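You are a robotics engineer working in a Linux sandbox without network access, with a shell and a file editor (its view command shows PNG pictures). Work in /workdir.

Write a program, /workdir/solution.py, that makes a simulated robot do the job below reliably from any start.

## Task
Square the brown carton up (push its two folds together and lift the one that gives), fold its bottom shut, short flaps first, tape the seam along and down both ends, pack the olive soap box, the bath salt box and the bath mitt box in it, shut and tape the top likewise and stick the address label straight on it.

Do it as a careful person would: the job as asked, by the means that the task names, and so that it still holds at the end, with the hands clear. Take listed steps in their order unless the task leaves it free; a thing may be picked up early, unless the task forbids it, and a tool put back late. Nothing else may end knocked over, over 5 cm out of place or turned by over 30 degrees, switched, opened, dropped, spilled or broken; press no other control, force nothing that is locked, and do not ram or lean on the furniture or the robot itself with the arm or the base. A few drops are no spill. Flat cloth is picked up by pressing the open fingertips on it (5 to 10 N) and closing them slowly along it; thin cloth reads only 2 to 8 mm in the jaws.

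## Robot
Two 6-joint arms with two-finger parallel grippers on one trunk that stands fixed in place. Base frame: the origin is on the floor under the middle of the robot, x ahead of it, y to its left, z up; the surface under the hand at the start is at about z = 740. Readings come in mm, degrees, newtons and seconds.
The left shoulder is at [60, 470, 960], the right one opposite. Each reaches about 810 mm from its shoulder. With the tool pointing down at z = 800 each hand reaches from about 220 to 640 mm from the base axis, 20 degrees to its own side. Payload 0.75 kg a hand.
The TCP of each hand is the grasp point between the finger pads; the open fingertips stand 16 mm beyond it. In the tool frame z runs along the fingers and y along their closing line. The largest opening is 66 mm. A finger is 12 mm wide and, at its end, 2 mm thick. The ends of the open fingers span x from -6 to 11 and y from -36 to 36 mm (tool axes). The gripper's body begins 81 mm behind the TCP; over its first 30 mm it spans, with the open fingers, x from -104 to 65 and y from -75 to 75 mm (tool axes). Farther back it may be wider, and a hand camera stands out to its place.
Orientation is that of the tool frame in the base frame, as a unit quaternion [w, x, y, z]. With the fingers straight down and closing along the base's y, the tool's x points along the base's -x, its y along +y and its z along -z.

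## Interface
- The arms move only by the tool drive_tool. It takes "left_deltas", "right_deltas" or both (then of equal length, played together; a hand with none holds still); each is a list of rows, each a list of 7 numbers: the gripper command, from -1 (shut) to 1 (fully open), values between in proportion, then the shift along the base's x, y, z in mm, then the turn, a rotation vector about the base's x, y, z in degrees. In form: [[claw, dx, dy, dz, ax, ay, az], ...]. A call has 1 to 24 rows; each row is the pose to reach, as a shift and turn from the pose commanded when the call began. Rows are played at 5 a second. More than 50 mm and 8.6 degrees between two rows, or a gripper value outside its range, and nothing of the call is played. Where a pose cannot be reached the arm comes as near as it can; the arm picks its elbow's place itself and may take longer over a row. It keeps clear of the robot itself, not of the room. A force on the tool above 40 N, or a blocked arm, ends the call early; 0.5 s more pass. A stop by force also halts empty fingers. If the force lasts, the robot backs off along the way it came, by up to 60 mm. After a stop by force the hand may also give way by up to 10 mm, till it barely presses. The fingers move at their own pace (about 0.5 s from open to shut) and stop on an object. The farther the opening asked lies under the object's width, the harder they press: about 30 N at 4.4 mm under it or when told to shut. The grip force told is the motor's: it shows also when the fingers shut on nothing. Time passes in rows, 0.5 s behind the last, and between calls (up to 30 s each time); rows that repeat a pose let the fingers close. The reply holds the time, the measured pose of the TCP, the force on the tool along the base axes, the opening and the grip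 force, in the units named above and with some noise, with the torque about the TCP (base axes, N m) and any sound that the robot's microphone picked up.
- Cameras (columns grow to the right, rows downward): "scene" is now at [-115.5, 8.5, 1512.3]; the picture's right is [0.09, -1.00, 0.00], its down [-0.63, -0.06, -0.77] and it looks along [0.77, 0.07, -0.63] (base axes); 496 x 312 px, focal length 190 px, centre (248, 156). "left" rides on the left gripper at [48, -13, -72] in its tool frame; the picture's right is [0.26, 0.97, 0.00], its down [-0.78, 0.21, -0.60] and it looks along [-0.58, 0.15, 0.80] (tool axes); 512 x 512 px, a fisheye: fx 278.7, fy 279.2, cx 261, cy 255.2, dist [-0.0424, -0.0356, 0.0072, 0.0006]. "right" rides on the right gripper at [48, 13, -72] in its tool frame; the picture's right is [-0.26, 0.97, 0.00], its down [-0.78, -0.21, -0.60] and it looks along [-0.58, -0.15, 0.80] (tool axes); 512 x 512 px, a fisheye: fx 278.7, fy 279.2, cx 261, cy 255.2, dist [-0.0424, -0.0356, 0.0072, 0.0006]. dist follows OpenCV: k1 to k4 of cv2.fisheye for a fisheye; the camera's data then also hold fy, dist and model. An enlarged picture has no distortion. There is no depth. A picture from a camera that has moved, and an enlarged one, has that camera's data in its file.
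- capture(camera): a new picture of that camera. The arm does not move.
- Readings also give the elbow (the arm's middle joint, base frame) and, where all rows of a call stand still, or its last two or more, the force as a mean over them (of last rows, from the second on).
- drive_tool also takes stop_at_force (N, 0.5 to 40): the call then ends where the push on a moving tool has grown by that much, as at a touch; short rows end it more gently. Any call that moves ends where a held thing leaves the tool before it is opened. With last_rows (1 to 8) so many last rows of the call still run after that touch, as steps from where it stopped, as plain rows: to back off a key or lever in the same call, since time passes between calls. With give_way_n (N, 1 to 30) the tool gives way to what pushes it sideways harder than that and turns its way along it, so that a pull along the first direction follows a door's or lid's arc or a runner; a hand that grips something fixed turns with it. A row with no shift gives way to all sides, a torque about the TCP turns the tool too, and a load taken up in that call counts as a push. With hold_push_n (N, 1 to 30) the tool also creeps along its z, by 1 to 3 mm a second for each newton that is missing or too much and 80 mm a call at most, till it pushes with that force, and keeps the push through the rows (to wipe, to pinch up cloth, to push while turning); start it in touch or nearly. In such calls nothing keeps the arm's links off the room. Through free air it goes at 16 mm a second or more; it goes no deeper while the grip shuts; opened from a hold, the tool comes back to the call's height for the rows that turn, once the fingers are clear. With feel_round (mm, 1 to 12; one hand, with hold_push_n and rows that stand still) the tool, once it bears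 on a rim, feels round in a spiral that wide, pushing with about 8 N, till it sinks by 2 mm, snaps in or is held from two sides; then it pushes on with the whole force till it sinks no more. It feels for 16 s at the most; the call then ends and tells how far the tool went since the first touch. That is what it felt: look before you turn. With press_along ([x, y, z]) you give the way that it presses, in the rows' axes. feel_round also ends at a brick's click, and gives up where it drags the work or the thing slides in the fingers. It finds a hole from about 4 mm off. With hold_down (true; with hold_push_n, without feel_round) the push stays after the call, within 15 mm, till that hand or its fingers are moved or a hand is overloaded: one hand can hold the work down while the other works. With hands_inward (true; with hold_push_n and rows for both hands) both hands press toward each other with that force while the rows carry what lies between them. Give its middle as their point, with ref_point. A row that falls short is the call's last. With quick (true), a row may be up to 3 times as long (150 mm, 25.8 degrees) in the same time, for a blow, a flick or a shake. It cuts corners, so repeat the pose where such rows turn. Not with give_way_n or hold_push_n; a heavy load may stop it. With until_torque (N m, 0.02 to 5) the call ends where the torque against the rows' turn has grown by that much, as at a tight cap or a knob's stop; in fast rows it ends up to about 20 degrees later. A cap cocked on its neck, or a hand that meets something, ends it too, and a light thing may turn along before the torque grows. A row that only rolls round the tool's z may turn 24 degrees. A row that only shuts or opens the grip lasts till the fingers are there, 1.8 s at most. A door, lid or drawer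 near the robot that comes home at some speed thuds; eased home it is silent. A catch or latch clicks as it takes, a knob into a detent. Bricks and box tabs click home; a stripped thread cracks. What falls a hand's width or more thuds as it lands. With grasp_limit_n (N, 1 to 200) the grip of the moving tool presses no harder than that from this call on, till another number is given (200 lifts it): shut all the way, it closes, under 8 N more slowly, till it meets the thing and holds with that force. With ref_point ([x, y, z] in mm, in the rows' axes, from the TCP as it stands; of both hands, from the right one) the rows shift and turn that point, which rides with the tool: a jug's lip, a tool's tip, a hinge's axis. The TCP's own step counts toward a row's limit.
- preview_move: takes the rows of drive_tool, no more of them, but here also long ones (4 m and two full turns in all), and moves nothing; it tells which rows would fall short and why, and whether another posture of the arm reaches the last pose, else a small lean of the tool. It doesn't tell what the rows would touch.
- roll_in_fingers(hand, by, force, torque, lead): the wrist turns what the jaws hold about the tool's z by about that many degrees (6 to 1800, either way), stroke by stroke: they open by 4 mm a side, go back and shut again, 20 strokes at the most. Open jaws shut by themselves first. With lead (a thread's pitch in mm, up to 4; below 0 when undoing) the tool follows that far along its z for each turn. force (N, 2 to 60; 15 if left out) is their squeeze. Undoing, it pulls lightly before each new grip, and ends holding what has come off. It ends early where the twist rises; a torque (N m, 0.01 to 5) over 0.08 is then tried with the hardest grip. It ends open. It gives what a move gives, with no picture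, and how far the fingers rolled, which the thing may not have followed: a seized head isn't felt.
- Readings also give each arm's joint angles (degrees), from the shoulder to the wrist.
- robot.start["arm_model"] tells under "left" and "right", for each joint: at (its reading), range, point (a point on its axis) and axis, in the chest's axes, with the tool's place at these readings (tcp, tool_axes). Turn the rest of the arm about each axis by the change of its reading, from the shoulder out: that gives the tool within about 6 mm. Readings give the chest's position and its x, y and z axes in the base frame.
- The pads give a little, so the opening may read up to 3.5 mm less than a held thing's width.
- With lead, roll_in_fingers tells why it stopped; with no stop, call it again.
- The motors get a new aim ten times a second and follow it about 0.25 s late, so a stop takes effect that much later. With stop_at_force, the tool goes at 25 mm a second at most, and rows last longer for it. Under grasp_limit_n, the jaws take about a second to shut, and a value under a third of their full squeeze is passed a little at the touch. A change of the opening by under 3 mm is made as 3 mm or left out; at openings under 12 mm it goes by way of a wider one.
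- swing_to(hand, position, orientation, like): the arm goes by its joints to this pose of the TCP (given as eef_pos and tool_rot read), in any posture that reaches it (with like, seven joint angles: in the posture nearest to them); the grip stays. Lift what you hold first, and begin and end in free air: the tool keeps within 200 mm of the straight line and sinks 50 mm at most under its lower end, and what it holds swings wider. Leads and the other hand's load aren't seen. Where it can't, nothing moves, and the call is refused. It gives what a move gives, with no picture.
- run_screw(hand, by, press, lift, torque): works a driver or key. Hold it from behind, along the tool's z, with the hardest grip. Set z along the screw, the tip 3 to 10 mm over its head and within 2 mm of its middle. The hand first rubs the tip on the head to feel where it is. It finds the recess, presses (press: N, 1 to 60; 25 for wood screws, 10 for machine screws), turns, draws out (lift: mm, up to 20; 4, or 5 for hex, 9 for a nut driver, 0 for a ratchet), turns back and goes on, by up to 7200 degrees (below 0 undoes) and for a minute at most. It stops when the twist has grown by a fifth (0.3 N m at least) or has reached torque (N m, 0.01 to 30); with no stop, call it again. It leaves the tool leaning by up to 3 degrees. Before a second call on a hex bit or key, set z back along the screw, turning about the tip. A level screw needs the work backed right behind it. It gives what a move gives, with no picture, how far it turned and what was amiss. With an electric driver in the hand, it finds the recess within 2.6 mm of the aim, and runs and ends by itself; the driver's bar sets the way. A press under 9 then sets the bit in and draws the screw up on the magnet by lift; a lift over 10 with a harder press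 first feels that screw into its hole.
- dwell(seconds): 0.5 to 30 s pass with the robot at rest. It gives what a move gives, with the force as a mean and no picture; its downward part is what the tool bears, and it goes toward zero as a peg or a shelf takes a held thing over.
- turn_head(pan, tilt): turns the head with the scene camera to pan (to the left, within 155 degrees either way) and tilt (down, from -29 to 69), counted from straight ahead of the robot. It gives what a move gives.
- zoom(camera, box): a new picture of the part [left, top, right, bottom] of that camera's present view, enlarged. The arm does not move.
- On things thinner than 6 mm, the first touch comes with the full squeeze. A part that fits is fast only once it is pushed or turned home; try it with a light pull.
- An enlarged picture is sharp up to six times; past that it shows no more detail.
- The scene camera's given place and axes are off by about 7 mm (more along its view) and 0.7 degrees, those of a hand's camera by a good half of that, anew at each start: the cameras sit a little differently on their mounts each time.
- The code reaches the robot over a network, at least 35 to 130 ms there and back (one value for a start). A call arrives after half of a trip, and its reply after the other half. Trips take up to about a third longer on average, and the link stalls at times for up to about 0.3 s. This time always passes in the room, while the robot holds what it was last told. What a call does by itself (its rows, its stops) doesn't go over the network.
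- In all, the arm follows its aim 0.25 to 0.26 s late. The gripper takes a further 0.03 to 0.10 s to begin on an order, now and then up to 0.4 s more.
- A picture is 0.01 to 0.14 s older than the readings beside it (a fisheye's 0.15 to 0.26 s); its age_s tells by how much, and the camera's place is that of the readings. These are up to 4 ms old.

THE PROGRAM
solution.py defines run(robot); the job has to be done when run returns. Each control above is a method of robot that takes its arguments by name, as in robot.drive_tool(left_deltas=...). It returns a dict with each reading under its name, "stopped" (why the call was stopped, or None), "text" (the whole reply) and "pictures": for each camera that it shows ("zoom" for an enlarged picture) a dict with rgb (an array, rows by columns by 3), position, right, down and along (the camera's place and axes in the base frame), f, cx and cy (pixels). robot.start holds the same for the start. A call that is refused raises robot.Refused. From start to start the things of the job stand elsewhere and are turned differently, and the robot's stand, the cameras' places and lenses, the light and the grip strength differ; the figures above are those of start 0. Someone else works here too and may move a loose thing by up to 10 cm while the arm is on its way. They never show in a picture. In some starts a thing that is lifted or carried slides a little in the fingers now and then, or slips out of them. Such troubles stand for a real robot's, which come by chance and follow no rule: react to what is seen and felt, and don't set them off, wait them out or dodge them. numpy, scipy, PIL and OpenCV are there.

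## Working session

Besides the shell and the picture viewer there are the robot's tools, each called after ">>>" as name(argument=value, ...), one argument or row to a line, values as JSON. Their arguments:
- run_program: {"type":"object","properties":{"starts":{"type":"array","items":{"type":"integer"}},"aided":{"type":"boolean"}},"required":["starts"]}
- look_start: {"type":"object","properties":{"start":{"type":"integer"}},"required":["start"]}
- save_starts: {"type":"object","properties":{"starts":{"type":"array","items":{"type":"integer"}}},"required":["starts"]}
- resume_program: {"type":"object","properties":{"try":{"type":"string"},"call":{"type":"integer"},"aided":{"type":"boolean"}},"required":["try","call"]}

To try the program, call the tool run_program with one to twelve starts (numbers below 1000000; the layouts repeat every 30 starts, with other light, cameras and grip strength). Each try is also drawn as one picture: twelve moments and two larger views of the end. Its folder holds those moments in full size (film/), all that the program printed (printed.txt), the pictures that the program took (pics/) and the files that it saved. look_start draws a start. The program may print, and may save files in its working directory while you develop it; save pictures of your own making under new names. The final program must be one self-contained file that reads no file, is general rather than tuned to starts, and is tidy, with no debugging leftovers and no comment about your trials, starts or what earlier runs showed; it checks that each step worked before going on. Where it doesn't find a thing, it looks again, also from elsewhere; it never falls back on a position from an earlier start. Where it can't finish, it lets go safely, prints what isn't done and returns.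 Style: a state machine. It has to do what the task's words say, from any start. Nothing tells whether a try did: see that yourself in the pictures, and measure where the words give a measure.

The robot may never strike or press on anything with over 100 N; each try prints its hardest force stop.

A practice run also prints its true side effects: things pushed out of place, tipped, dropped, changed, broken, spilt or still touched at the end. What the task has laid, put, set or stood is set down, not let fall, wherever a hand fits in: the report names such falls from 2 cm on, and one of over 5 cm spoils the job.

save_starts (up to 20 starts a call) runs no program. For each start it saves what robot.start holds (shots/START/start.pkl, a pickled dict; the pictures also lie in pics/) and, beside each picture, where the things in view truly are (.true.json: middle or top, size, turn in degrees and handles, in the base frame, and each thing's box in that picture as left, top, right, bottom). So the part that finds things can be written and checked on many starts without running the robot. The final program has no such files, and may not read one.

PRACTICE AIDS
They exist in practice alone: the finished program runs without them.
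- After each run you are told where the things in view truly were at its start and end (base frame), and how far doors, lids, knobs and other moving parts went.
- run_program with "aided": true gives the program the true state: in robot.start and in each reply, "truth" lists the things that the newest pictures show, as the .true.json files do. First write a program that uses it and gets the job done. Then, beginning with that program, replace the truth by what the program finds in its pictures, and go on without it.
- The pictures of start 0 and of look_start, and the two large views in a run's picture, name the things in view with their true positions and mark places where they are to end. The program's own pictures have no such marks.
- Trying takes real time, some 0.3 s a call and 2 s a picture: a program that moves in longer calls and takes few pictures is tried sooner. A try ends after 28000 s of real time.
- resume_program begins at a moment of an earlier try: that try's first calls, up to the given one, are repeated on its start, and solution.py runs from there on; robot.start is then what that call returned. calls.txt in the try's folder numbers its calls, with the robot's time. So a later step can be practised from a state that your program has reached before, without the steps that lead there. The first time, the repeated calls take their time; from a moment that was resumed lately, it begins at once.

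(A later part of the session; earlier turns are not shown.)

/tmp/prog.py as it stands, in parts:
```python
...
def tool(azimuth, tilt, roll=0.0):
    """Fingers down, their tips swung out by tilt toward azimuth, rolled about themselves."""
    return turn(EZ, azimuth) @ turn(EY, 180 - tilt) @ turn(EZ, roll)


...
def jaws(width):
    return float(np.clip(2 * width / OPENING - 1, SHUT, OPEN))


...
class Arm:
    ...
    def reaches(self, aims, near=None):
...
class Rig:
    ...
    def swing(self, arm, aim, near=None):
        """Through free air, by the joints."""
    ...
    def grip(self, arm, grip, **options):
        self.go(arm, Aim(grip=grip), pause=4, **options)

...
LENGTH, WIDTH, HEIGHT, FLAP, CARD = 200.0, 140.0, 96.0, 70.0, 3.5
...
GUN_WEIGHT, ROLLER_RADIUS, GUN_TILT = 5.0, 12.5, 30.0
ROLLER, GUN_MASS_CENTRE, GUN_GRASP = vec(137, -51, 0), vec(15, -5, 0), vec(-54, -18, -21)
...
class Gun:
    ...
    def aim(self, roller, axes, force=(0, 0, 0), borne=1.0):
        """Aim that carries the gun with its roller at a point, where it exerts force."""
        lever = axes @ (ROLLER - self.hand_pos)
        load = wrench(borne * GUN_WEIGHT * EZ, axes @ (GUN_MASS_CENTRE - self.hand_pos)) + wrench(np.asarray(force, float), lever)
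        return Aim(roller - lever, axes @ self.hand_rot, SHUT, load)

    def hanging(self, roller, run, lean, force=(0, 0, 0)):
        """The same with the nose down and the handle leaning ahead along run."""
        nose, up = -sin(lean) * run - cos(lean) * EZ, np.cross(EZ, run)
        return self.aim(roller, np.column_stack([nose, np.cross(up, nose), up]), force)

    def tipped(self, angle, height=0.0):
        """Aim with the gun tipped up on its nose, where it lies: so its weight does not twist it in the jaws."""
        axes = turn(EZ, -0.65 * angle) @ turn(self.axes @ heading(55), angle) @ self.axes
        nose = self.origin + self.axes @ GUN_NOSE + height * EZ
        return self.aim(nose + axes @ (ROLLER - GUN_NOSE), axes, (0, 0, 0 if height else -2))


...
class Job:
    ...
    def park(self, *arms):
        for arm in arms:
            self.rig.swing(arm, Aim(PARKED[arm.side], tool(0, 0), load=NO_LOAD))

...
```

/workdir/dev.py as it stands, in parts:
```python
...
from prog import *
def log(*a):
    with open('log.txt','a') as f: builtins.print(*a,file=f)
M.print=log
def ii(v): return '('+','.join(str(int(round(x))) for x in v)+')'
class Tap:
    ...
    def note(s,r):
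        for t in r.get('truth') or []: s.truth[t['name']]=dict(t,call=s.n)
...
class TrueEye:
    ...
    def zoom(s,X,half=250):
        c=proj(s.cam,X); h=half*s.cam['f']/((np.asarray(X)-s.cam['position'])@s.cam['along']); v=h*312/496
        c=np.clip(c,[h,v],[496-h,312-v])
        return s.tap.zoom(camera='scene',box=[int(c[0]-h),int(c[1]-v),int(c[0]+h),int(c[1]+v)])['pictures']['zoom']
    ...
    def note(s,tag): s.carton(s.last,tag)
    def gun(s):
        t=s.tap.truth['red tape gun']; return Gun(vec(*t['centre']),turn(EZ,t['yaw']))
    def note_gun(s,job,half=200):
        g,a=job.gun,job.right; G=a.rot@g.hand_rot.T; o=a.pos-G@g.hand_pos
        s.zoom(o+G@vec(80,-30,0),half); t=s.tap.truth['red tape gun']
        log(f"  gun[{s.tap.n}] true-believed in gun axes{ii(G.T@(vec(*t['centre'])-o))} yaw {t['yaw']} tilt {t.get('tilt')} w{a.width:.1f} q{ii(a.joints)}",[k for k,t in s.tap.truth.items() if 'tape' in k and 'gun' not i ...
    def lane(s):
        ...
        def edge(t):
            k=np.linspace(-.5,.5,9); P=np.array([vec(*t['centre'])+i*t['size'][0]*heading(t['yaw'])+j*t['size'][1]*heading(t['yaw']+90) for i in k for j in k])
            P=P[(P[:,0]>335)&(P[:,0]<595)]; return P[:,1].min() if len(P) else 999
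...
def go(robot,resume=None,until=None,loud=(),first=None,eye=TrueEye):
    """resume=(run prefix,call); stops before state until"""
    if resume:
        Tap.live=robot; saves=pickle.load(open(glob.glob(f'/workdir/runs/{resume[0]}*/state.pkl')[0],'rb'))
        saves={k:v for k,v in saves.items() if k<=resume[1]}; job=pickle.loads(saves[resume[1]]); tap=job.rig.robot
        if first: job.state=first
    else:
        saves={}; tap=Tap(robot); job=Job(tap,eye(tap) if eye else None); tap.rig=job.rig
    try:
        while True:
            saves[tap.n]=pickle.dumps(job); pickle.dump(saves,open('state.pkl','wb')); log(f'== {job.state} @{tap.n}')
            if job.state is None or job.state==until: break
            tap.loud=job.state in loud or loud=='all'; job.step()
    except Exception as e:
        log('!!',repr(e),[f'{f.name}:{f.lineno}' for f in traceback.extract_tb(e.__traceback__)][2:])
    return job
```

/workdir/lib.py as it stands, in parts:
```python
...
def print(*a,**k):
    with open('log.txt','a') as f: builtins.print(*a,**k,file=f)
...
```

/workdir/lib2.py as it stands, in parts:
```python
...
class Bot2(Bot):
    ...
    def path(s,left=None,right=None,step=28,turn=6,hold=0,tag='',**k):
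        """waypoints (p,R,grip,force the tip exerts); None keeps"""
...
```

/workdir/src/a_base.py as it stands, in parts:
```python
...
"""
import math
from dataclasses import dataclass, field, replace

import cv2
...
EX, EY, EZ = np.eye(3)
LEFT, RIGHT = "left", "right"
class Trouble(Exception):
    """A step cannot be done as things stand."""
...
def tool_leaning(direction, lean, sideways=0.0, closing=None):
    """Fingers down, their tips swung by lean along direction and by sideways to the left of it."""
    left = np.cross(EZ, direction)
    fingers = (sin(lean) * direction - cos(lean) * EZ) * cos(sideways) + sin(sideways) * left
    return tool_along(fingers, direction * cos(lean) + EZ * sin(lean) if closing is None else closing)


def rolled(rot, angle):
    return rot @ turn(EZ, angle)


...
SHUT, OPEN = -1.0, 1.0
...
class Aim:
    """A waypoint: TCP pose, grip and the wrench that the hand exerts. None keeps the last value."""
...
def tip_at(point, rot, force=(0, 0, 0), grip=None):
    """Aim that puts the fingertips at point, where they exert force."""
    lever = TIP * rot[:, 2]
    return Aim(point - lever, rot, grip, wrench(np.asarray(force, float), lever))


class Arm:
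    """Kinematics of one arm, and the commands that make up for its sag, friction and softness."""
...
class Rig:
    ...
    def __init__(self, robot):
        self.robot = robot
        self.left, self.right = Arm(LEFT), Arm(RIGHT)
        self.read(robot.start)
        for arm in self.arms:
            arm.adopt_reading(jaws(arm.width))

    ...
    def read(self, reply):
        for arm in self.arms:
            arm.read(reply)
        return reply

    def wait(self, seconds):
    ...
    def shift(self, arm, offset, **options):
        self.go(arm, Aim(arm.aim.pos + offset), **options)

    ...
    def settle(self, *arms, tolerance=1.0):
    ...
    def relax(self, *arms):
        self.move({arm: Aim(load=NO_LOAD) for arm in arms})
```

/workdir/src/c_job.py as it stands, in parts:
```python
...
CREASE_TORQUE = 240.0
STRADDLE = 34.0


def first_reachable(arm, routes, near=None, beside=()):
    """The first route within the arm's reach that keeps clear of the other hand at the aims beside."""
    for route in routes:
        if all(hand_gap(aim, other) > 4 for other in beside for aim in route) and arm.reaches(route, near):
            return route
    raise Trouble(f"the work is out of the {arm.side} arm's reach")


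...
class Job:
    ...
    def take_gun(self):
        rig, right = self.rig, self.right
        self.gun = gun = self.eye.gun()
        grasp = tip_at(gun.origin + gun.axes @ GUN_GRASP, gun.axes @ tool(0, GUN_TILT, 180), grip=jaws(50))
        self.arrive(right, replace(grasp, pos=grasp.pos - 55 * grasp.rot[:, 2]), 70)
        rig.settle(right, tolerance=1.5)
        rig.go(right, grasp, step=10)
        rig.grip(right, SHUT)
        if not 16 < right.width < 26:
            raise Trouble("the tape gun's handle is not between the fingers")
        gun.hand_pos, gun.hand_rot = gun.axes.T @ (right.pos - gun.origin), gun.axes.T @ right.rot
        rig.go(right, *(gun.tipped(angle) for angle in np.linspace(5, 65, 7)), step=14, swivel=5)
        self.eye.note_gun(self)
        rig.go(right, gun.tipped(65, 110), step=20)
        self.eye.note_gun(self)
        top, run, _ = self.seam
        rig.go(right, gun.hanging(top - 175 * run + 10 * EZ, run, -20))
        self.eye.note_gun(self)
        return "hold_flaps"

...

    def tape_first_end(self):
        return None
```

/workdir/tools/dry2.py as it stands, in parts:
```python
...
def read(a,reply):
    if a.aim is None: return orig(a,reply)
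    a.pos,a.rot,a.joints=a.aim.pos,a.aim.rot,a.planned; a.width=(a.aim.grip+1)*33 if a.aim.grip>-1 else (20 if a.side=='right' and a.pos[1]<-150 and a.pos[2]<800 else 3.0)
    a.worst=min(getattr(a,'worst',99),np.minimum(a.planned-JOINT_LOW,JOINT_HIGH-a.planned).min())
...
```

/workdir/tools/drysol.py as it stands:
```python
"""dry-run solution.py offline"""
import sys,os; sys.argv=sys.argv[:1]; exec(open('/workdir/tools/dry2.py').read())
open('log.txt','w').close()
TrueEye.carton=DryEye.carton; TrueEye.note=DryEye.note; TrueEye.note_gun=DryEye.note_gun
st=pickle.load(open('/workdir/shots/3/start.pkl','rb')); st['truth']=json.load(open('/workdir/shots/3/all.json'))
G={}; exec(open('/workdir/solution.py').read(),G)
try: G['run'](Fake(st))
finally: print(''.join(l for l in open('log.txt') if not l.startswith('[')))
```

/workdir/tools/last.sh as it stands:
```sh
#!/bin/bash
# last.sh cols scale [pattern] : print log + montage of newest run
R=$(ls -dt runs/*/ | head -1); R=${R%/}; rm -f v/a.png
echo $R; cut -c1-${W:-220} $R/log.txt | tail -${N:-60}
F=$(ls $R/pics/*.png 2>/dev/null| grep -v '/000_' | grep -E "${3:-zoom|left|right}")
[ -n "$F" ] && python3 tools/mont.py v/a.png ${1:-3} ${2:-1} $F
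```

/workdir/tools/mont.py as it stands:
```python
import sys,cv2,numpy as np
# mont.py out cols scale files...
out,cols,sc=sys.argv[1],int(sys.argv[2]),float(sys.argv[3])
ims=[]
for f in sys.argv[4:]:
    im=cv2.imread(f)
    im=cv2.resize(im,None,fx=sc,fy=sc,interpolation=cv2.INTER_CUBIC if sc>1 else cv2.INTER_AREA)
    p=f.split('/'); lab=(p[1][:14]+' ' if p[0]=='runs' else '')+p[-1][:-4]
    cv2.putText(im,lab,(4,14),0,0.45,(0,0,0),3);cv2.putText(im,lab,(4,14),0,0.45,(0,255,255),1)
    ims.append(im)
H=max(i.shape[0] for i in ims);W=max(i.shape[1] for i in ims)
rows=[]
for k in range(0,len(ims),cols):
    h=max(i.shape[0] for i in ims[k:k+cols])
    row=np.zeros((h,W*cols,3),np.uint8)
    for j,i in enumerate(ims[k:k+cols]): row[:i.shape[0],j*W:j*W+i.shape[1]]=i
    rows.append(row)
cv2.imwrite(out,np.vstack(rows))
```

View /workdir/v/a.png

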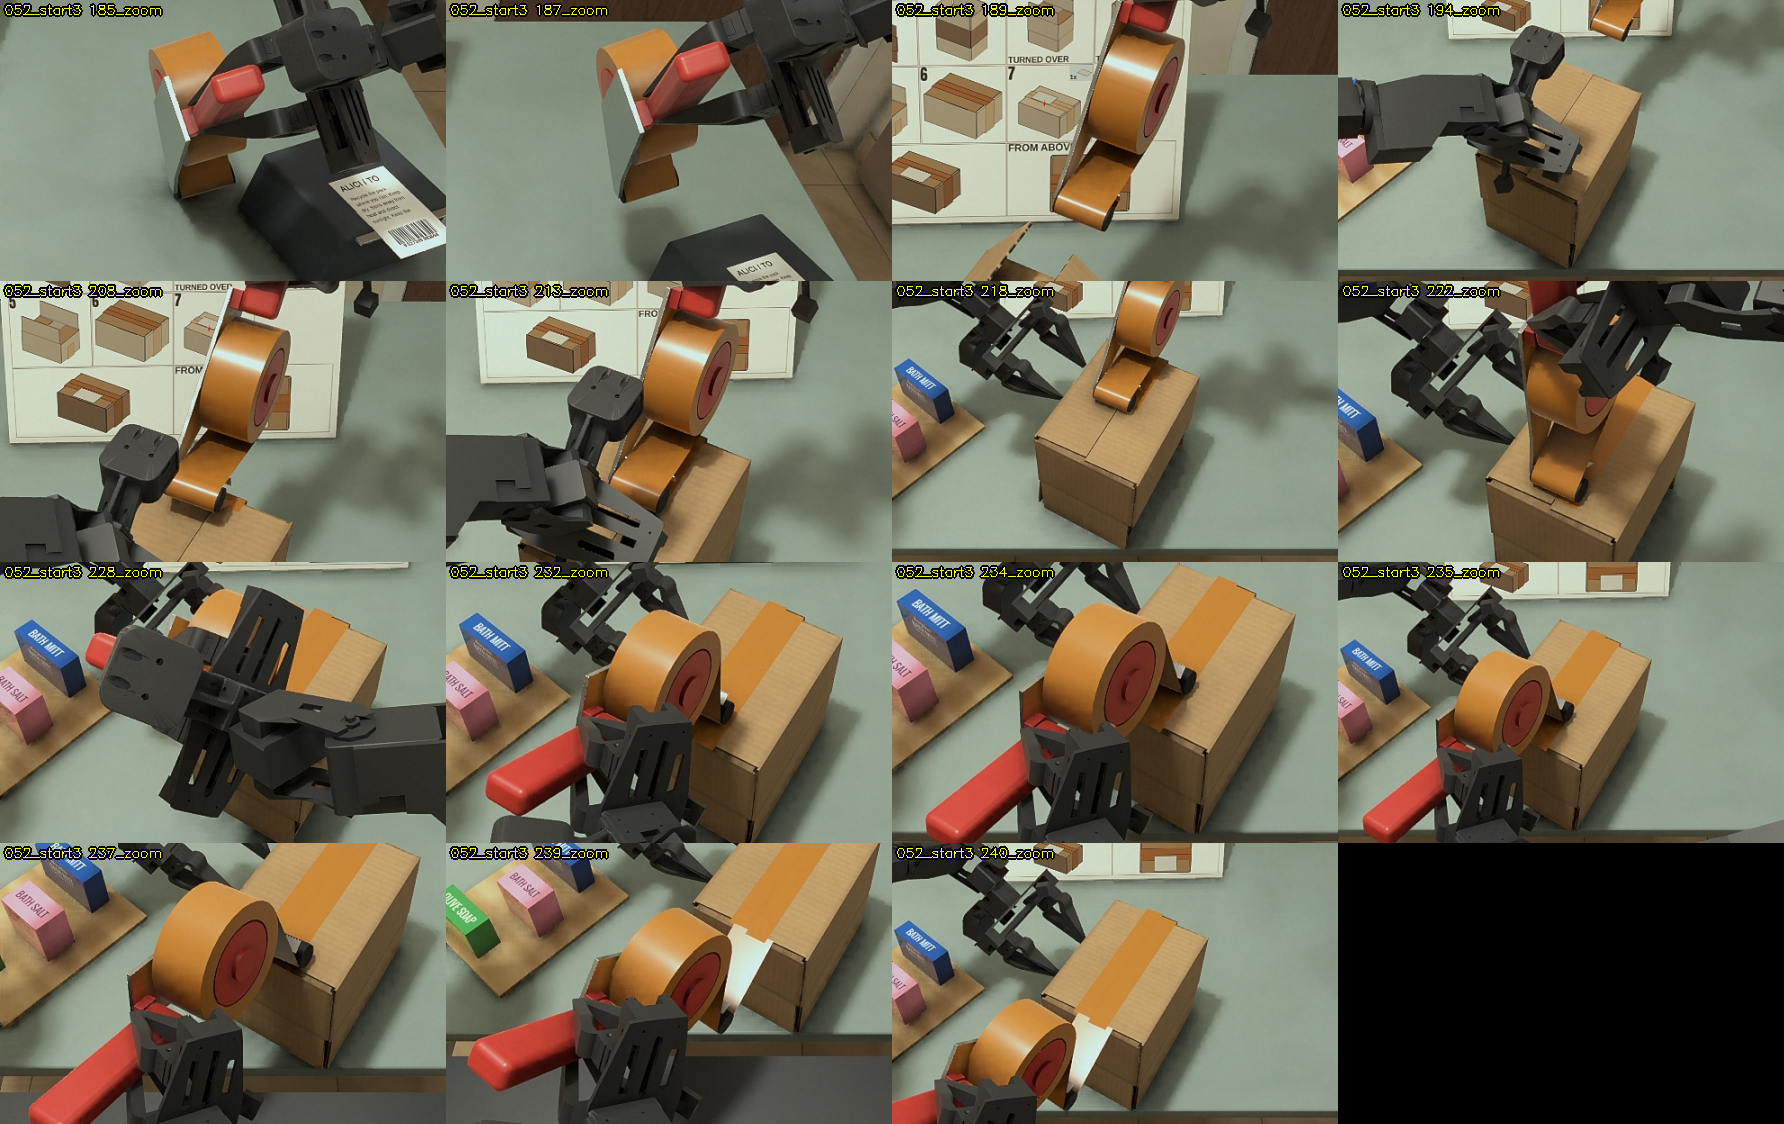

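```bash
cd /workdir
python3 - <<'E'
p='src/a_base.py'; s=open(p).read()
s=s.replace("        self.left, self.right = Arm(LEFT), Arm(RIGHT)\n","        self.left, self.right = Arm(LEFT), Arm(RIGHT)\n        self.rips = 0\n")
s=s.replace("            arm.read(reply)\n        return reply","            arm.read(reply)\n        self.rips += len(re.findall(r\"\\brip\\b\", reply[\"text\"]))\n        return reply")
s=s.replace("import math\n","import math\nimport re\n")
open(p,'w').write(s)
p='src/c_job.py'; s=open(p).read()
s=s.replace("        self.eye.note_gun(self)\n        rig.go(right, gun.tipped(65, 110), step=20)\n        self.eye.note_gun(self)\n","        rig.go(right, gun.tipped(65, 110), step=20)\n")
a=s.index("    def tape_first_end")
s=s[:a]+'''    def roller_at(self, along, height, lean, onward=0.0, down=0.0):
        """Aim with the roller's axle along the seam from its first end and above it, pushing onward and down."""
        top, run, _ = self.seam
        return self.gun.hanging(top + (along - SEAM / 2) * run + height * EZ, run, lean, onward * run - down * EZ)

    def tape_first_end(self):
        """Press the tape on the end wall till it is heard to take, roll it up the wall and lead it over the edge."""
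        rig, right, at = self.rig, self.right, self.roller_at
        rig.go(right, at(-ROLLER_RADIUS - 20, -TAPE_END, -30))
        rig.settle(right, tolerance=2)
        rips = rig.rips
        for force in (2, 3, 4, 5, 6, 7):
            rig.go(right, at(-ROLLER_RADIUS, -TAPE_END, -30, force), step=5, pause=1)
            if rig.rips > rips:
                break
        else:
            raise Trouble("the tape does not take on the wall")
        rig.go(right, at(-ROLLER_RADIUS, -12, -30, force, -1), at(-ROLLER_RADIUS, 4, -30, 2, -1),
               at(-ROLLER_RADIUS + 4, ROLLER_RADIUS + 10, -28, 0, -1), at(10, ROLLER_RADIUS + 8, -25, 1),
               at(14, ROLLER_RADIUS, -25, 1, 6), at(100, ROLLER_RADIUS, -20, 1, 6), step=5)
        self.eye.note_gun(self)
        return "tape_seam"

    def tape_seam(self):
        """The left hand makes way and holds the carton from the side, while the roller runs on to the far edge."""
        rig, left, right, at = self.rig, self.left, self.right, self.roller_at
        top, run, across = self.seam
        rig.relax(left)
        rig.shift(left, 20 * EZ - 50 * left.aim.rot[:, 2], step=10)
        spot = top + 52 * across - 5 * run
        above, flat = first_reachable(left, ([tip_at(spot + 25 * EZ, rot, grip=OPEN), tip_at(spot + 3 * EZ, rot, -12 * EZ)]
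                                             for lean in (60, 55, 50) for sideways in (0, 10, 20)
                                             for rot in [rolled(tool_leaning(-across, lean, sideways), 90)]))
        rig.go(left, Aim(left.aim.pos + 60 * across + 20 * run), replace(above, pos=above.pos + 40 * across), above)
        rig.settle(left, tolerance=2)
        rig.go(left, flat, step=6, pause=1)
        self.eye.note("held")
        rig.go(right, at(SEAM - 5, ROLLER_RADIUS, -8, 1, 5), at(SEAM + 12, ROLLER_RADIUS, -4, 1, 2),
               at(SEAM + 28, ROLLER_RADIUS, 0, 1), step=6, swivel=3)
        self.eye.note_gun(self)
        return "tape_last_end"

    def tape_last_end(self):
        rig, right, at = self.rig, self.right, self.roller_at
        wall = SEAM + ROLLER_RADIUS
        rig.go(right, at(wall + 20, 8, 30, 1), at(wall + 22, -8, 56, 1, 1), step=14, swivel=4)
        self.eye.note_gun(self)
        rig.go(right, at(wall, -14, 56, -2, 1), at(wall, -18, 56, -4, 1), step=4, pause=1)
        self.eye.note_gun(self)
        rig.go(right, at(wall, -TAPE_END - 15, 56, -4, 1), step=5)
        self.eye.note_gun(self)
        return "cut_tape"

    def cut_tape(self):
        rig, right, at = self.rig, self.right, self.roller_at
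        wall = SEAM + ROLLER_RADIUS
        for lean, out in ((45, 0), (35, 3), (25, 8)):
            rig.go(right, at(wall + out, -TAPE_END - 15, lean, -4, 1), step=5, swivel=3, pause=1)
            self.eye.note_gun(self)
        rig.go(right, at(wall + 45, -TAPE_END - 15, 25), step=6)
        self.eye.note_gun(self)
        rig.go(right, at(wall + 70, 40, 20), step=10)
        self.eye.note_gun(self)
        self.eye.note("cut")
        return "return_gun"

    def return_gun(self):
        return None
'''
s=s.replace("STRADDLE = 34.0\n","SEAM, TAPE_END = LENGTH + 2 * CARD, 50.0\n")
open(p,'w').write(s)
p='dev.py'; s=open(p).read()
s=s.replace("""        log(f"  gun[{s.tap.n}] true""","""        top,run,across=job.seam; d=o+G@ROLLER-top+103.5*run; log('  roller u,w,z',ii([d@run,d@across,d[2]]),f'lean {np.degrees(np.arcsin(-G[:,0]@run)):.0f}',end='')
        log(f"  gun[{s.tap.n}] true""")
s=s.replace("def log(*a):\n    with open('log.txt','a') as f: builtins.print(*a,file=f)","def log(*a,**k):\n    with open('log.txt','a') as f: builtins.print(*a,file=f,**k)")
s=s.replace("        if first: job.state=first\n","        if first: job.state=first\n        job.rig.__dict__.setdefault('rips',0)\n")
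open(p,'w').write(s)
E
cat > solution.py <<'E'
import sys; sys.path.insert(0,'/workdir')
from dev import *
def run(robot):
    s=go(robot,resume=('052',157),until='return_gun')
E
grep -n "text" tools/dry2.py | head -3; sed -i "s/text=''/text='rip'/" tools/dry2.py; python3 tools/drysol.py 2>&1 | tail -20
```

```text
16:            r=dict(s.start,text='',stopped=None,truth=[]); r['pictures']=dict(s.start['pictures'],zoom=s.start['pictures']['scene']); return r
== tape_first_end @157
  gun q (32,14,86,58,43,-49) gap 351
== tape_seam @161
  gun q (66,2,95,-9,23,10) gap 281
== tape_last_end @168
  gun q (100,27,83,-83,61,44) gap 148
  gun q (98,25,88,-85,59,48) gap 138
  gun q (98,29,91,-89,58,56) gap 91
== cut_tape @171
  gun q (94,22,95,-85,50,59) gap 126
  gun q (89,16,98,-81,42,61) gap 153
  gun q (84,12,101,-74,33,61) gap 174
  gun q (88,14,97,-73,37,61) gap 174
  gun q (88,10,81,-50,45,36) gap 287
== return_gun @176
```

>>> resume_program(
  try="052_start3",
  call=157,
  aided=true,
)

```text
start 3: the program ran to its end; ended at 336 s after 37 calls; force stops 0; side effects: parcel back bottom is still touched; parcel gun is still touched; picture: runs/053_start3/film.png
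truly, at the start (base frame, mm): olive soap box middle [395.0, 375.0, 776.0], turned -132.0 degrees; brown carton inside top [439.0, 23.0, 813.0], turned -89.0 degrees; bath salt box middle [426.0, 293.0, 781.0], turned -132.0 degrees; bath mitt box middle [507.0, 267.0, 779.0], turned -132.0 degrees; address label middle [475.0, -552.0, 815.0], turned -69.0 degrees; brown carton back bottom flap middle [400.0, -118.0, 751.0], turned to 0.0 degrees (shut 90.0, open 0.0); brown carton back wall middle [484.0, -116.0, 751.0], turned to 178.0 degrees (shut 90.0, open 0.0); brown carton front bottom flap middle [397.0, 22.0, 742.0], turned to 0.0 degrees (shut 90.0, open 0.0); brown carton left bottom flap middle [400.0, 52.0, 748.0], turned to 0.0 degrees (shut 90.0, open 0.0); brown carton left wall middle [480.0, 54.0, 748.0], turned to 2.0 degrees (shut 90.0, open 0.0); brown carton back top flap middle [568.0, -114.0, 751.0], turned to 0.0 degrees (shut 90.0, open 0.0); red tape gun middle [432.0, -338.0, 769.0], turned -8.0 degrees; gift board middle [439.0, 308.0, 744.0], turned -132.0 degrees; brown carton front top flap middle [565.0, 26.0, 742.0], turned to 0.0 degrees (shut 90.0, open 0.0); brown carton left top flap middle [560.0, 56.0, 748.0], turned to 0.0 degrees (shut 90.0, open 0.0)
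truly, at the end (base frame, mm): brown carton middle [339.0, -95.0, 859.0], turned -28.0 degrees; olive soap box middle [395.0, 375.0, 776.0], turned -132.0 degrees; bath salt box middle [426.0, 293.0, 781.0], turned -132.0 degrees; bath mitt box middle [507.0, 267.0, 779.0], turned -132.0 degrees; address label middle [475.0, -552.0, 815.0], turned -69.0 degrees; brown carton back bottom flap middle [395.0, -2.0, 907.0], turned to 90.3 degrees (shut 90.0, open 0.0); brown carton back wall middle [411.0, 30.0, 859.0], turned to 92.4 degrees (shut 90.0, open 0.0); red tape gun middle [221.0, 52.0, 1086.0], turned -24.0 degrees; brown carton right bottom flap middle [434.0, -62.0, 903.0], turned to 90.0 degrees (shut 90.0, open 0.0); brown carton left bottom flap middle [316.0, -3.0, 903.0], turned to 90.0 degrees (shut 90.0, open 0.0); brown carton front bottom flap middle [356.0, -63.0, 907.0], turned to 90.2 degrees (shut 90.0, open 0.0); brown carton left wall middle [285.0, 15.0, 859.0], turned to 87.6 degrees (shut 90.0, open 0.0); brown carton back top flap middle [411.0, 29.0, 775.0], turned to 0.8 degrees (shut 90.0, open 0.0); brown carton left top flap middle [285.0, 15.0, 779.0], turned to 0.0 degrees (shut 90.0, open 0.0); brown carton front top flap middle [340.0, -93.0, 775.0], turned to 2.7 degrees (shut 90.0, open 0.0); gift board middle [439.0, 308.0, 744.0], turned -132.0 degrees
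truly, parts that move: brown carton back bottom flap turns from 90 (shut) to 0 (open) degrees: 0 at the start, 0 to 90.3 on the way, 90.3 at the end; brown carton back wall turns from 90 (shut) to 0 (open) degrees: 178 at the start, 92.3 to 178 on the way, 92.4 at the end; brown carton front bottom flap turns from 90 (shut) to 0 (open) degrees: 0 at the start, 0 to 90.2 on the way, 90.2 at the end; brown carton left bottom flap turns from 90 (shut) to 0 (open) degrees: 0 at the start, 0 to 90 on the way, 90 at the end; brown carton left wall turns from 90 (shut) to 0 (open) degrees: 2 at the start, 2 to 87.6 on the way, 87.6 at the end; brown carton back top flap turns from 90 (shut) to 0 (open) degrees: 0 at the start, 0 to 1.1 on the way, 0.8 at the end; brown carton front top flap turns from 90 (shut) to 0 (open) degrees: 0 at the start, 0 to 2.7 on the way, 2.7 at the end; brown carton left top flap turns from 90 (shut) to 0 (open) degrees: 0 at the start, 0 to 0 on the way, 0 at the end
```

```bash
cd /workdir; tools/last.sh 4 0.9
```

```text
runs/053_start3
== tape_first_end @157
[162] drive R p(594,-137,1008) e[-1.3  3.7 -4.6] F(17,1,-6) w22.3 heard: rip
[164] drive R p(470,-74,1085) e[ -1.    1.2 -10.8] F(10,5,2) w22.1 heard: snap, rip, rip, rip, rip
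  roller u,w,z (103,-2,2) lean -20  gun[165] true-believed in gun axes(-6,0,-1) yaw 152.0 tilt 90 w22.1 q(32,14,86,58,42,-49) []
== tape_seam @165
  held[174] mid(375,-32,858) u-28 uz=0 vz=-90 th=88 B(90,90,90,90) T(3,0,1,0) err 2 n10
[175] drive R p(341,-5,1096) e[ 47.1 -23.9 -24. ] F(7,9,-2) w22.1 heard: rip, rip, rip
  roller u,w,z (245,-2,5) lean -1  gun[177] true-believed in gun axes(-1,7,0) yaw 144.0 tilt 90 w21.8 q(66,3,95,-9,23,11) []
== tape_last_end @177
  roller u,w,z (248,1,-12) lean 56  gun[179] true-believed in gun axes(6,7,-1) yaw -26.0 tilt 91 w21.8 q(101,27,84,-83,61,46) []
  roller u,w,z (209,5,-14) lean 58  gun[181] true-believed in gun axes(9,-2,2) yaw -30.0 tilt 92 w23.9 q(98,26,88,-87,59,47) []
  roller u,w,z (208,4,-61) lean 58  gun[183] true-believed in gun axes(8,-1,3) yaw -30.0 tilt 92 w23.9 q(98,30,92,-91,58,56) []
== cut_tape @183
  roller u,w,z (212,5,-59) lean 49  gun[185] true-believed in gun axes(8,0,3) yaw -29.0 tilt 91 w23.9 q(94,22,95,-87,50,57) []
  roller u,w,z (219,7,-57) lean 38  gun[187] true-believed in gun axes(6,0,3) yaw -29.0 tilt 91 w24.1 q(90,16,98,-83,42,59) []
  roller u,w,z (227,7,-54) lean 28  gun[189] true-believed in gun axes(4,0,4) yaw -29.0 tilt 91 w24.1 q(85,12,100,-77,33,59) []
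  roller u,w,z (258,1,-65) lean 26  gun[191] true-believed in gun axes(5,7,-1) yaw -23.0 tilt 93 w22.4 q(88,14,97,-74,37,60) []
  roller u,w,z (282,0,34) lean 22  gun[193] true-believed in gun axes(6,5,0) yaw -24.0 tilt 92 w22.4 q(88,11,81,-51,46,36) []
  cut[194] mid(375,-33,858) u-28 uz=0 vz=-90 th=88 B(90,90,90,90) T(3,0,1,0) err 1 n10
== return_gun @194
```

View /workdir/v/a.png

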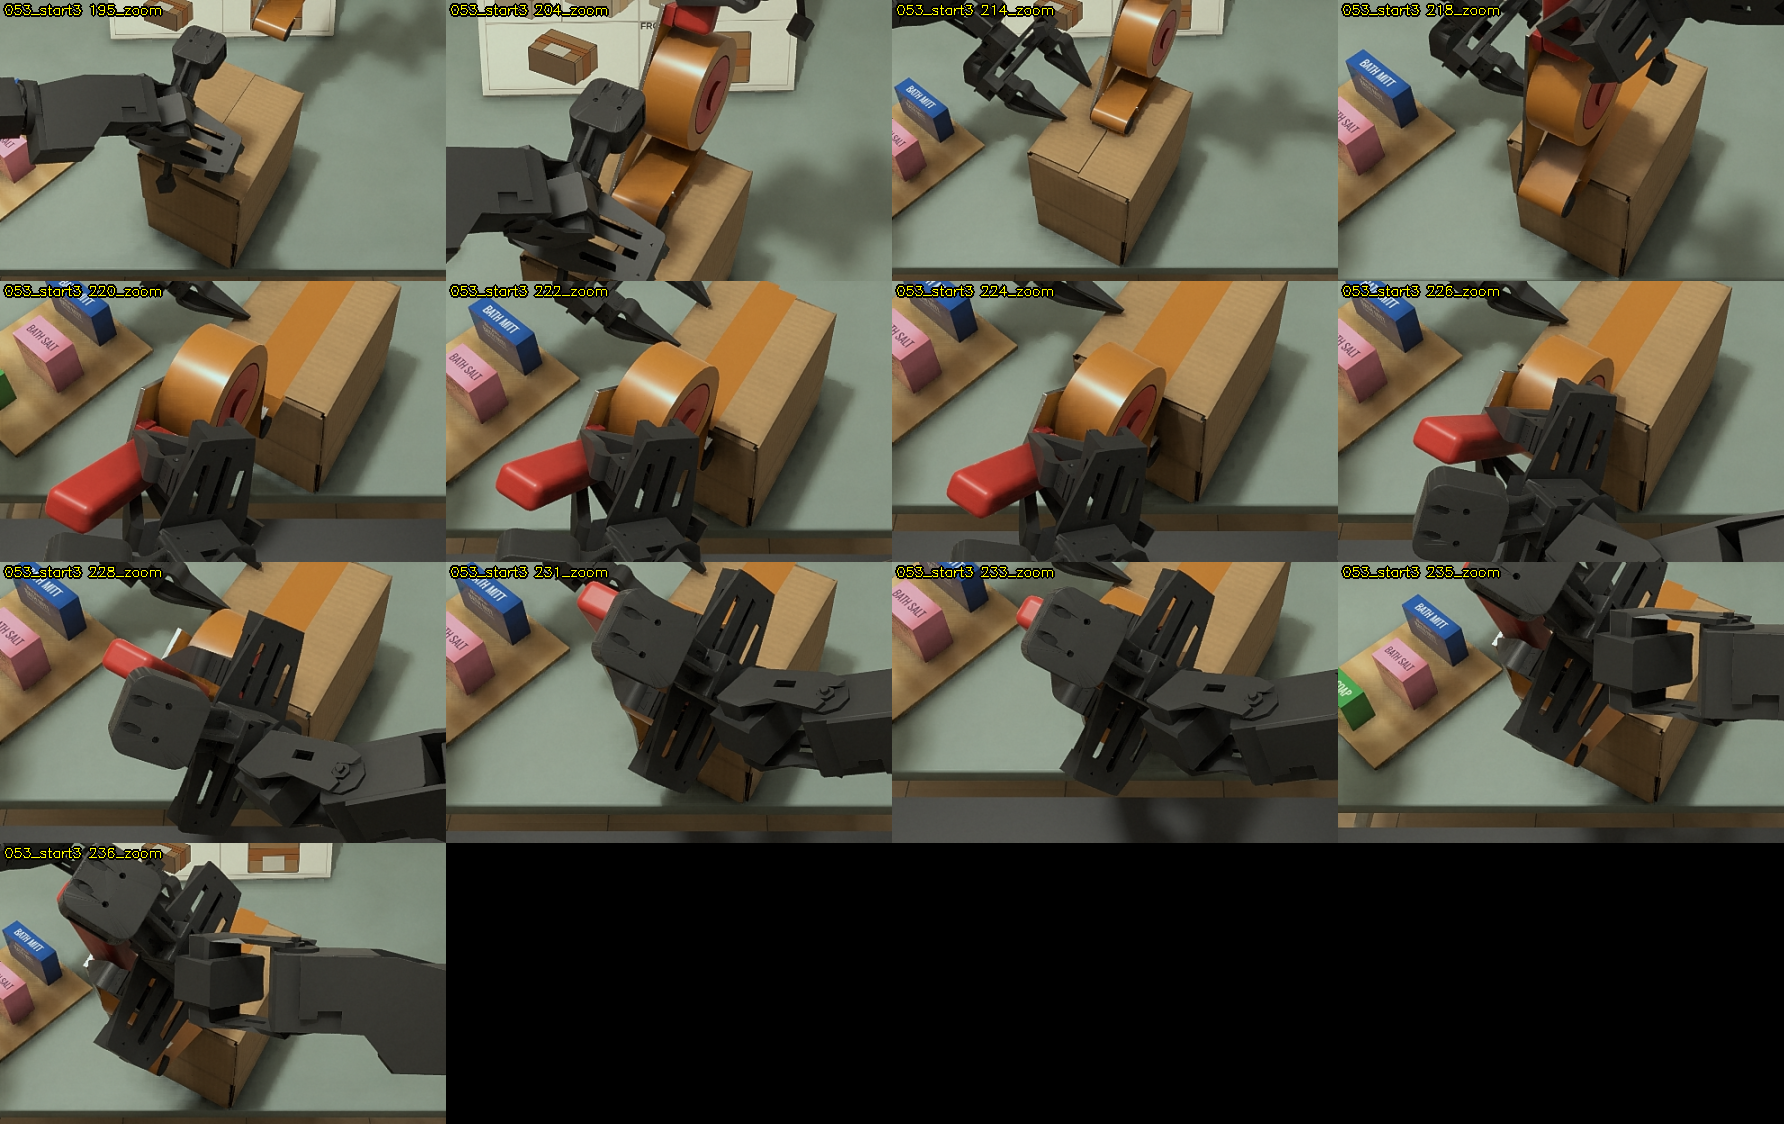

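```bash
cd /workdir; cat > solution.py <<'E'
import sys; sys.path.insert(0,'/workdir')
from dev import *
def run(robot):
    s=go(robot,resume=('053',194),until='return_gun'); rig,left,right,gun=s.rig,s.left,s.right,s.gun; rig.robot.loud=True
    top,run,across=s.seam
    rig.relax(left); rig.shift(left,30*EZ-50*left.aim.rot[:,2],step=10)
    rig.go(right,s.roller_at(SEAM+60,90,-10),step=14); s.eye.zoom(top+100*run,120)
    rig.go(right,s.roller_at(SEAM-60,100,-20),step=14); s.eye.zoom(top+100*run,120)
    s.eye.zoom(top-100*run,120)
    rig.go(right,gun.tipped(65,150),step=20); rig.go(right,gun.tipped(65,10),gun.tipped(65),step=10)
    rig.go(right,*(gun.tipped(a) for a in np.linspace(60,0,7)),step=12,swivel=5); rig.relax(right); rig.grip(right,jaws(50)); rig.shift(right,-60*right.aim.rot[:,2],step=12)
    s.eye.zoom(gun.origin,200); log(rig.robot.truth['red tape gun'])
    s.park(left); rig.shift(right,80*EZ); s.eye.zoom(top+60*run,130)
    for az,tilt,roll in ((150,20,180),(150,10,180),(120,20,180),(120,10,0),(90,20,180)):
        a=tip_at(top-200*run+30*EZ,tool(az,tilt,roll),grip=OPEN)
        if right.reaches([a]): break
    rig.swing(right,a); rig.grip(right,OPEN); robot.capture(camera='right')
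E
python3 tools/drysol.py 2>&1 | tail -20
```

```text
== return_gun @194
{'name': 'red tape gun', 'centre': [221.0, 52.0, 1086.0], 'size': [307.0, 125.0, 58.0], 'yaw': -24.0, 'tilt': 92, 'foot_top_z': [920.0, 1252.0], 'handles': [[182.0, 72.0, 1170.0]], 'call': 194}
```

>>> resume_program(
  try="053_start3",
  call=194,
  aided=true,
)

```text
start 3: the program ran to its end; ended at 370 s after 20 calls; force stops 0; side effects: none; picture: runs/054_start3/film.png
truly, at the start (base frame, mm): olive soap box middle [395.0, 375.0, 776.0], turned -132.0 degrees; brown carton inside top [439.0, 23.0, 813.0], turned -89.0 degrees; bath salt box middle [426.0, 293.0, 781.0], turned -132.0 degrees; bath mitt box middle [507.0, 267.0, 779.0], turned -132.0 degrees; address label middle [475.0, -552.0, 815.0], turned -69.0 degrees; brown carton back bottom flap middle [400.0, -118.0, 751.0], turned to 0.0 degrees (shut 90.0, open 0.0); brown carton back wall middle [484.0, -116.0, 751.0], turned to 178.0 degrees (shut 90.0, open 0.0); brown carton front bottom flap middle [397.0, 22.0, 742.0], turned to 0.0 degrees (shut 90.0, open 0.0); brown carton left bottom flap middle [400.0, 52.0, 748.0], turned to 0.0 degrees (shut 90.0, open 0.0); brown carton left wall middle [480.0, 54.0, 748.0], turned to 2.0 degrees (shut 90.0, open 0.0); brown carton back top flap middle [568.0, -114.0, 751.0], turned to 0.0 degrees (shut 90.0, open 0.0); red tape gun middle [432.0, -338.0, 769.0], turned -8.0 degrees; gift board middle [439.0, 308.0, 744.0], turned -132.0 degrees; brown carton front top flap middle [565.0, 26.0, 742.0], turned to 0.0 degrees (shut 90.0, open 0.0); brown carton left top flap middle [560.0, 56.0, 748.0], turned to 0.0 degrees (shut 90.0, open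 0.0)
truly, at the end (base frame, mm): brown carton middle [339.0, -95.0, 859.0], turned -28.0 degrees; olive soap box middle [395.0, 375.0, 776.0], turned -132.0 degrees; brown carton inside top [373.0, -31.0, 901.0], turned -28.0 degrees; bath salt box middle [426.0, 293.0, 781.0], turned -132.0 degrees; bath mitt box middle [507.0, 267.0, 779.0], turned -132.0 degrees; address label middle [475.0, -552.0, 815.0], turned -69.0 degrees; brown carton right wall middle [465.0, -80.0, 859.0], turned to 87.6 degrees (shut 90.0, open 0.0); brown carton right bottom flap middle [434.0, -62.0, 903.0], turned to 90.0 degrees (shut 90.0, open 0.0); brown carton right top flap middle [465.0, -80.0, 779.0], turned to -0.0 degrees (shut 90.0, open 0.0); brown carton back bottom flap middle [395.0, -2.0, 907.0], turned to 90.3 degrees (shut 90.0, open 0.0); brown carton front bottom flap middle [356.0, -63.0, 907.0], turned to 90.2 degrees (shut 90.0, open 0.0); brown carton back wall middle [411.0, 30.0, 859.0], turned to 92.4 degrees (shut 90.0, open 0.0); brown carton left bottom flap middle [316.0, -3.0, 903.0], turned to 90.0 degrees (shut 90.0, open 0.0); brown carton back top flap middle [411.0, 29.0, 775.0], turned to 0.8 degrees (shut 90.0, open 0.0); brown carton front top flap middle [340.0, -93.0, 775.0], turned to 2.0 degrees (shut 90.0, open 0.0); red tape gun middle [436.0, -347.0, 769.0], turned -11.0 degrees
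truly, parts that move: brown carton back bottom flap turns from 90 (shut) to 0 (open) degrees: 0 at the start, 0 to 90.3 on the way, 90.3 at the end; brown carton back wall turns from 90 (shut) to 0 (open) degrees: 178 at the start, 92.4 to 178 on the way, 92.4 at the end; brown carton front bottom flap turns from 90 (shut) to 0 (open) degrees: 0 at the start, 0 to 90.2 on the way, 90.2 at the end; brown carton left bottom flap turns from 90 (shut) to 0 (open) degrees: 0 at the start, 0 to 90 on the way, 90 at the end; brown carton left wall turns from 90 (shut) to 0 (open) degrees: 2 at the start, 2 to 87.6 on the way, 87.6 at the end; brown carton back top flap turns from 90 (shut) to 0 (open) degrees: 0 at the start, 0 to 0.8 on the way, 0.8 at the end; brown carton front top flap turns from 90 (shut) to 0 (open) degrees: 0 at the start, 0 to 2.7 on the way, 2 at the end; brown carton left top flap turns from 90 (shut) to 0 (open) degrees: 0 at the start, 0 to 0 on the way, 0 at the end
```

```bash
cd /workdir; N=26 tools/last.sh 3 1.2
```

```text
runs/054_start3
== return_gun @194
[195] drive L p(410,26,922) e[-0.5  2.6  1. ] F(1,-1,-4) w65.9 
[196] drive L p(430,65,972) e[-0.5  2.8 -3.4] F(0,-2,-5) w65.9 
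[197] drive R p(299,19,1180) e[ 3.3  0.6 -7.8] F(1,3,-8) w21.8 heard: snap
[199] drive R p(432,-52,1181) e[ 2.   1.  -1.9] F(-8,-6,-10) w21.7 
[202] drive R p(479,-361,1072) e[ 0.   1.6 -1.6] F(0,1,-2) w21.7 
[203] drive R p(480,-362,924) e[1.4 1.1 0.1] F(-4,1,5) w21.8 
[204] drive R p(369,-346,761) e[-0.8 -1.4 -0.4] F(-1,0,8) w21.8 
[205] drive R p(369,-346,761) e[-0.7 -1.5 -0.6] F(-1,-1,11) w21.7 
[206] drive R p(365,-348,758) e[-4.9 -3.  -4.3] F(1,-2,2) w49.7 
[207] drive R p(336,-344,808) e[-4.  -3.3 -5.3] F(4,3,-6) w49.7 
{'name': 'red tape gun', 'centre': [436.0, -347.0, 769.0], 'size': [307.0, 125.0, 58.0], 'yaw': -11.0, 'tilt': 0, 'foot_top_z': [740.0, 798.0], 'handles': [[341.0, -346.0, 769.0]], 'call': 208}
[209] swing L p(250,650,1100) e[ 0.2 -0.4  0.4] F(5,5,3) w65.9 
[210] drive R p(338,-342,888) e[-1.7 -1.6 -5.9] F(0,0,-5) w49.7 
[212] swing R p(552,-131,956) e[-0.2  0.2  1.2] F(-15,-8,-3) w49.7 
[213] drive R p(552,-131,956) e[-0.   0.1  1.2] F(-13,-7,-2) w65.7 
```

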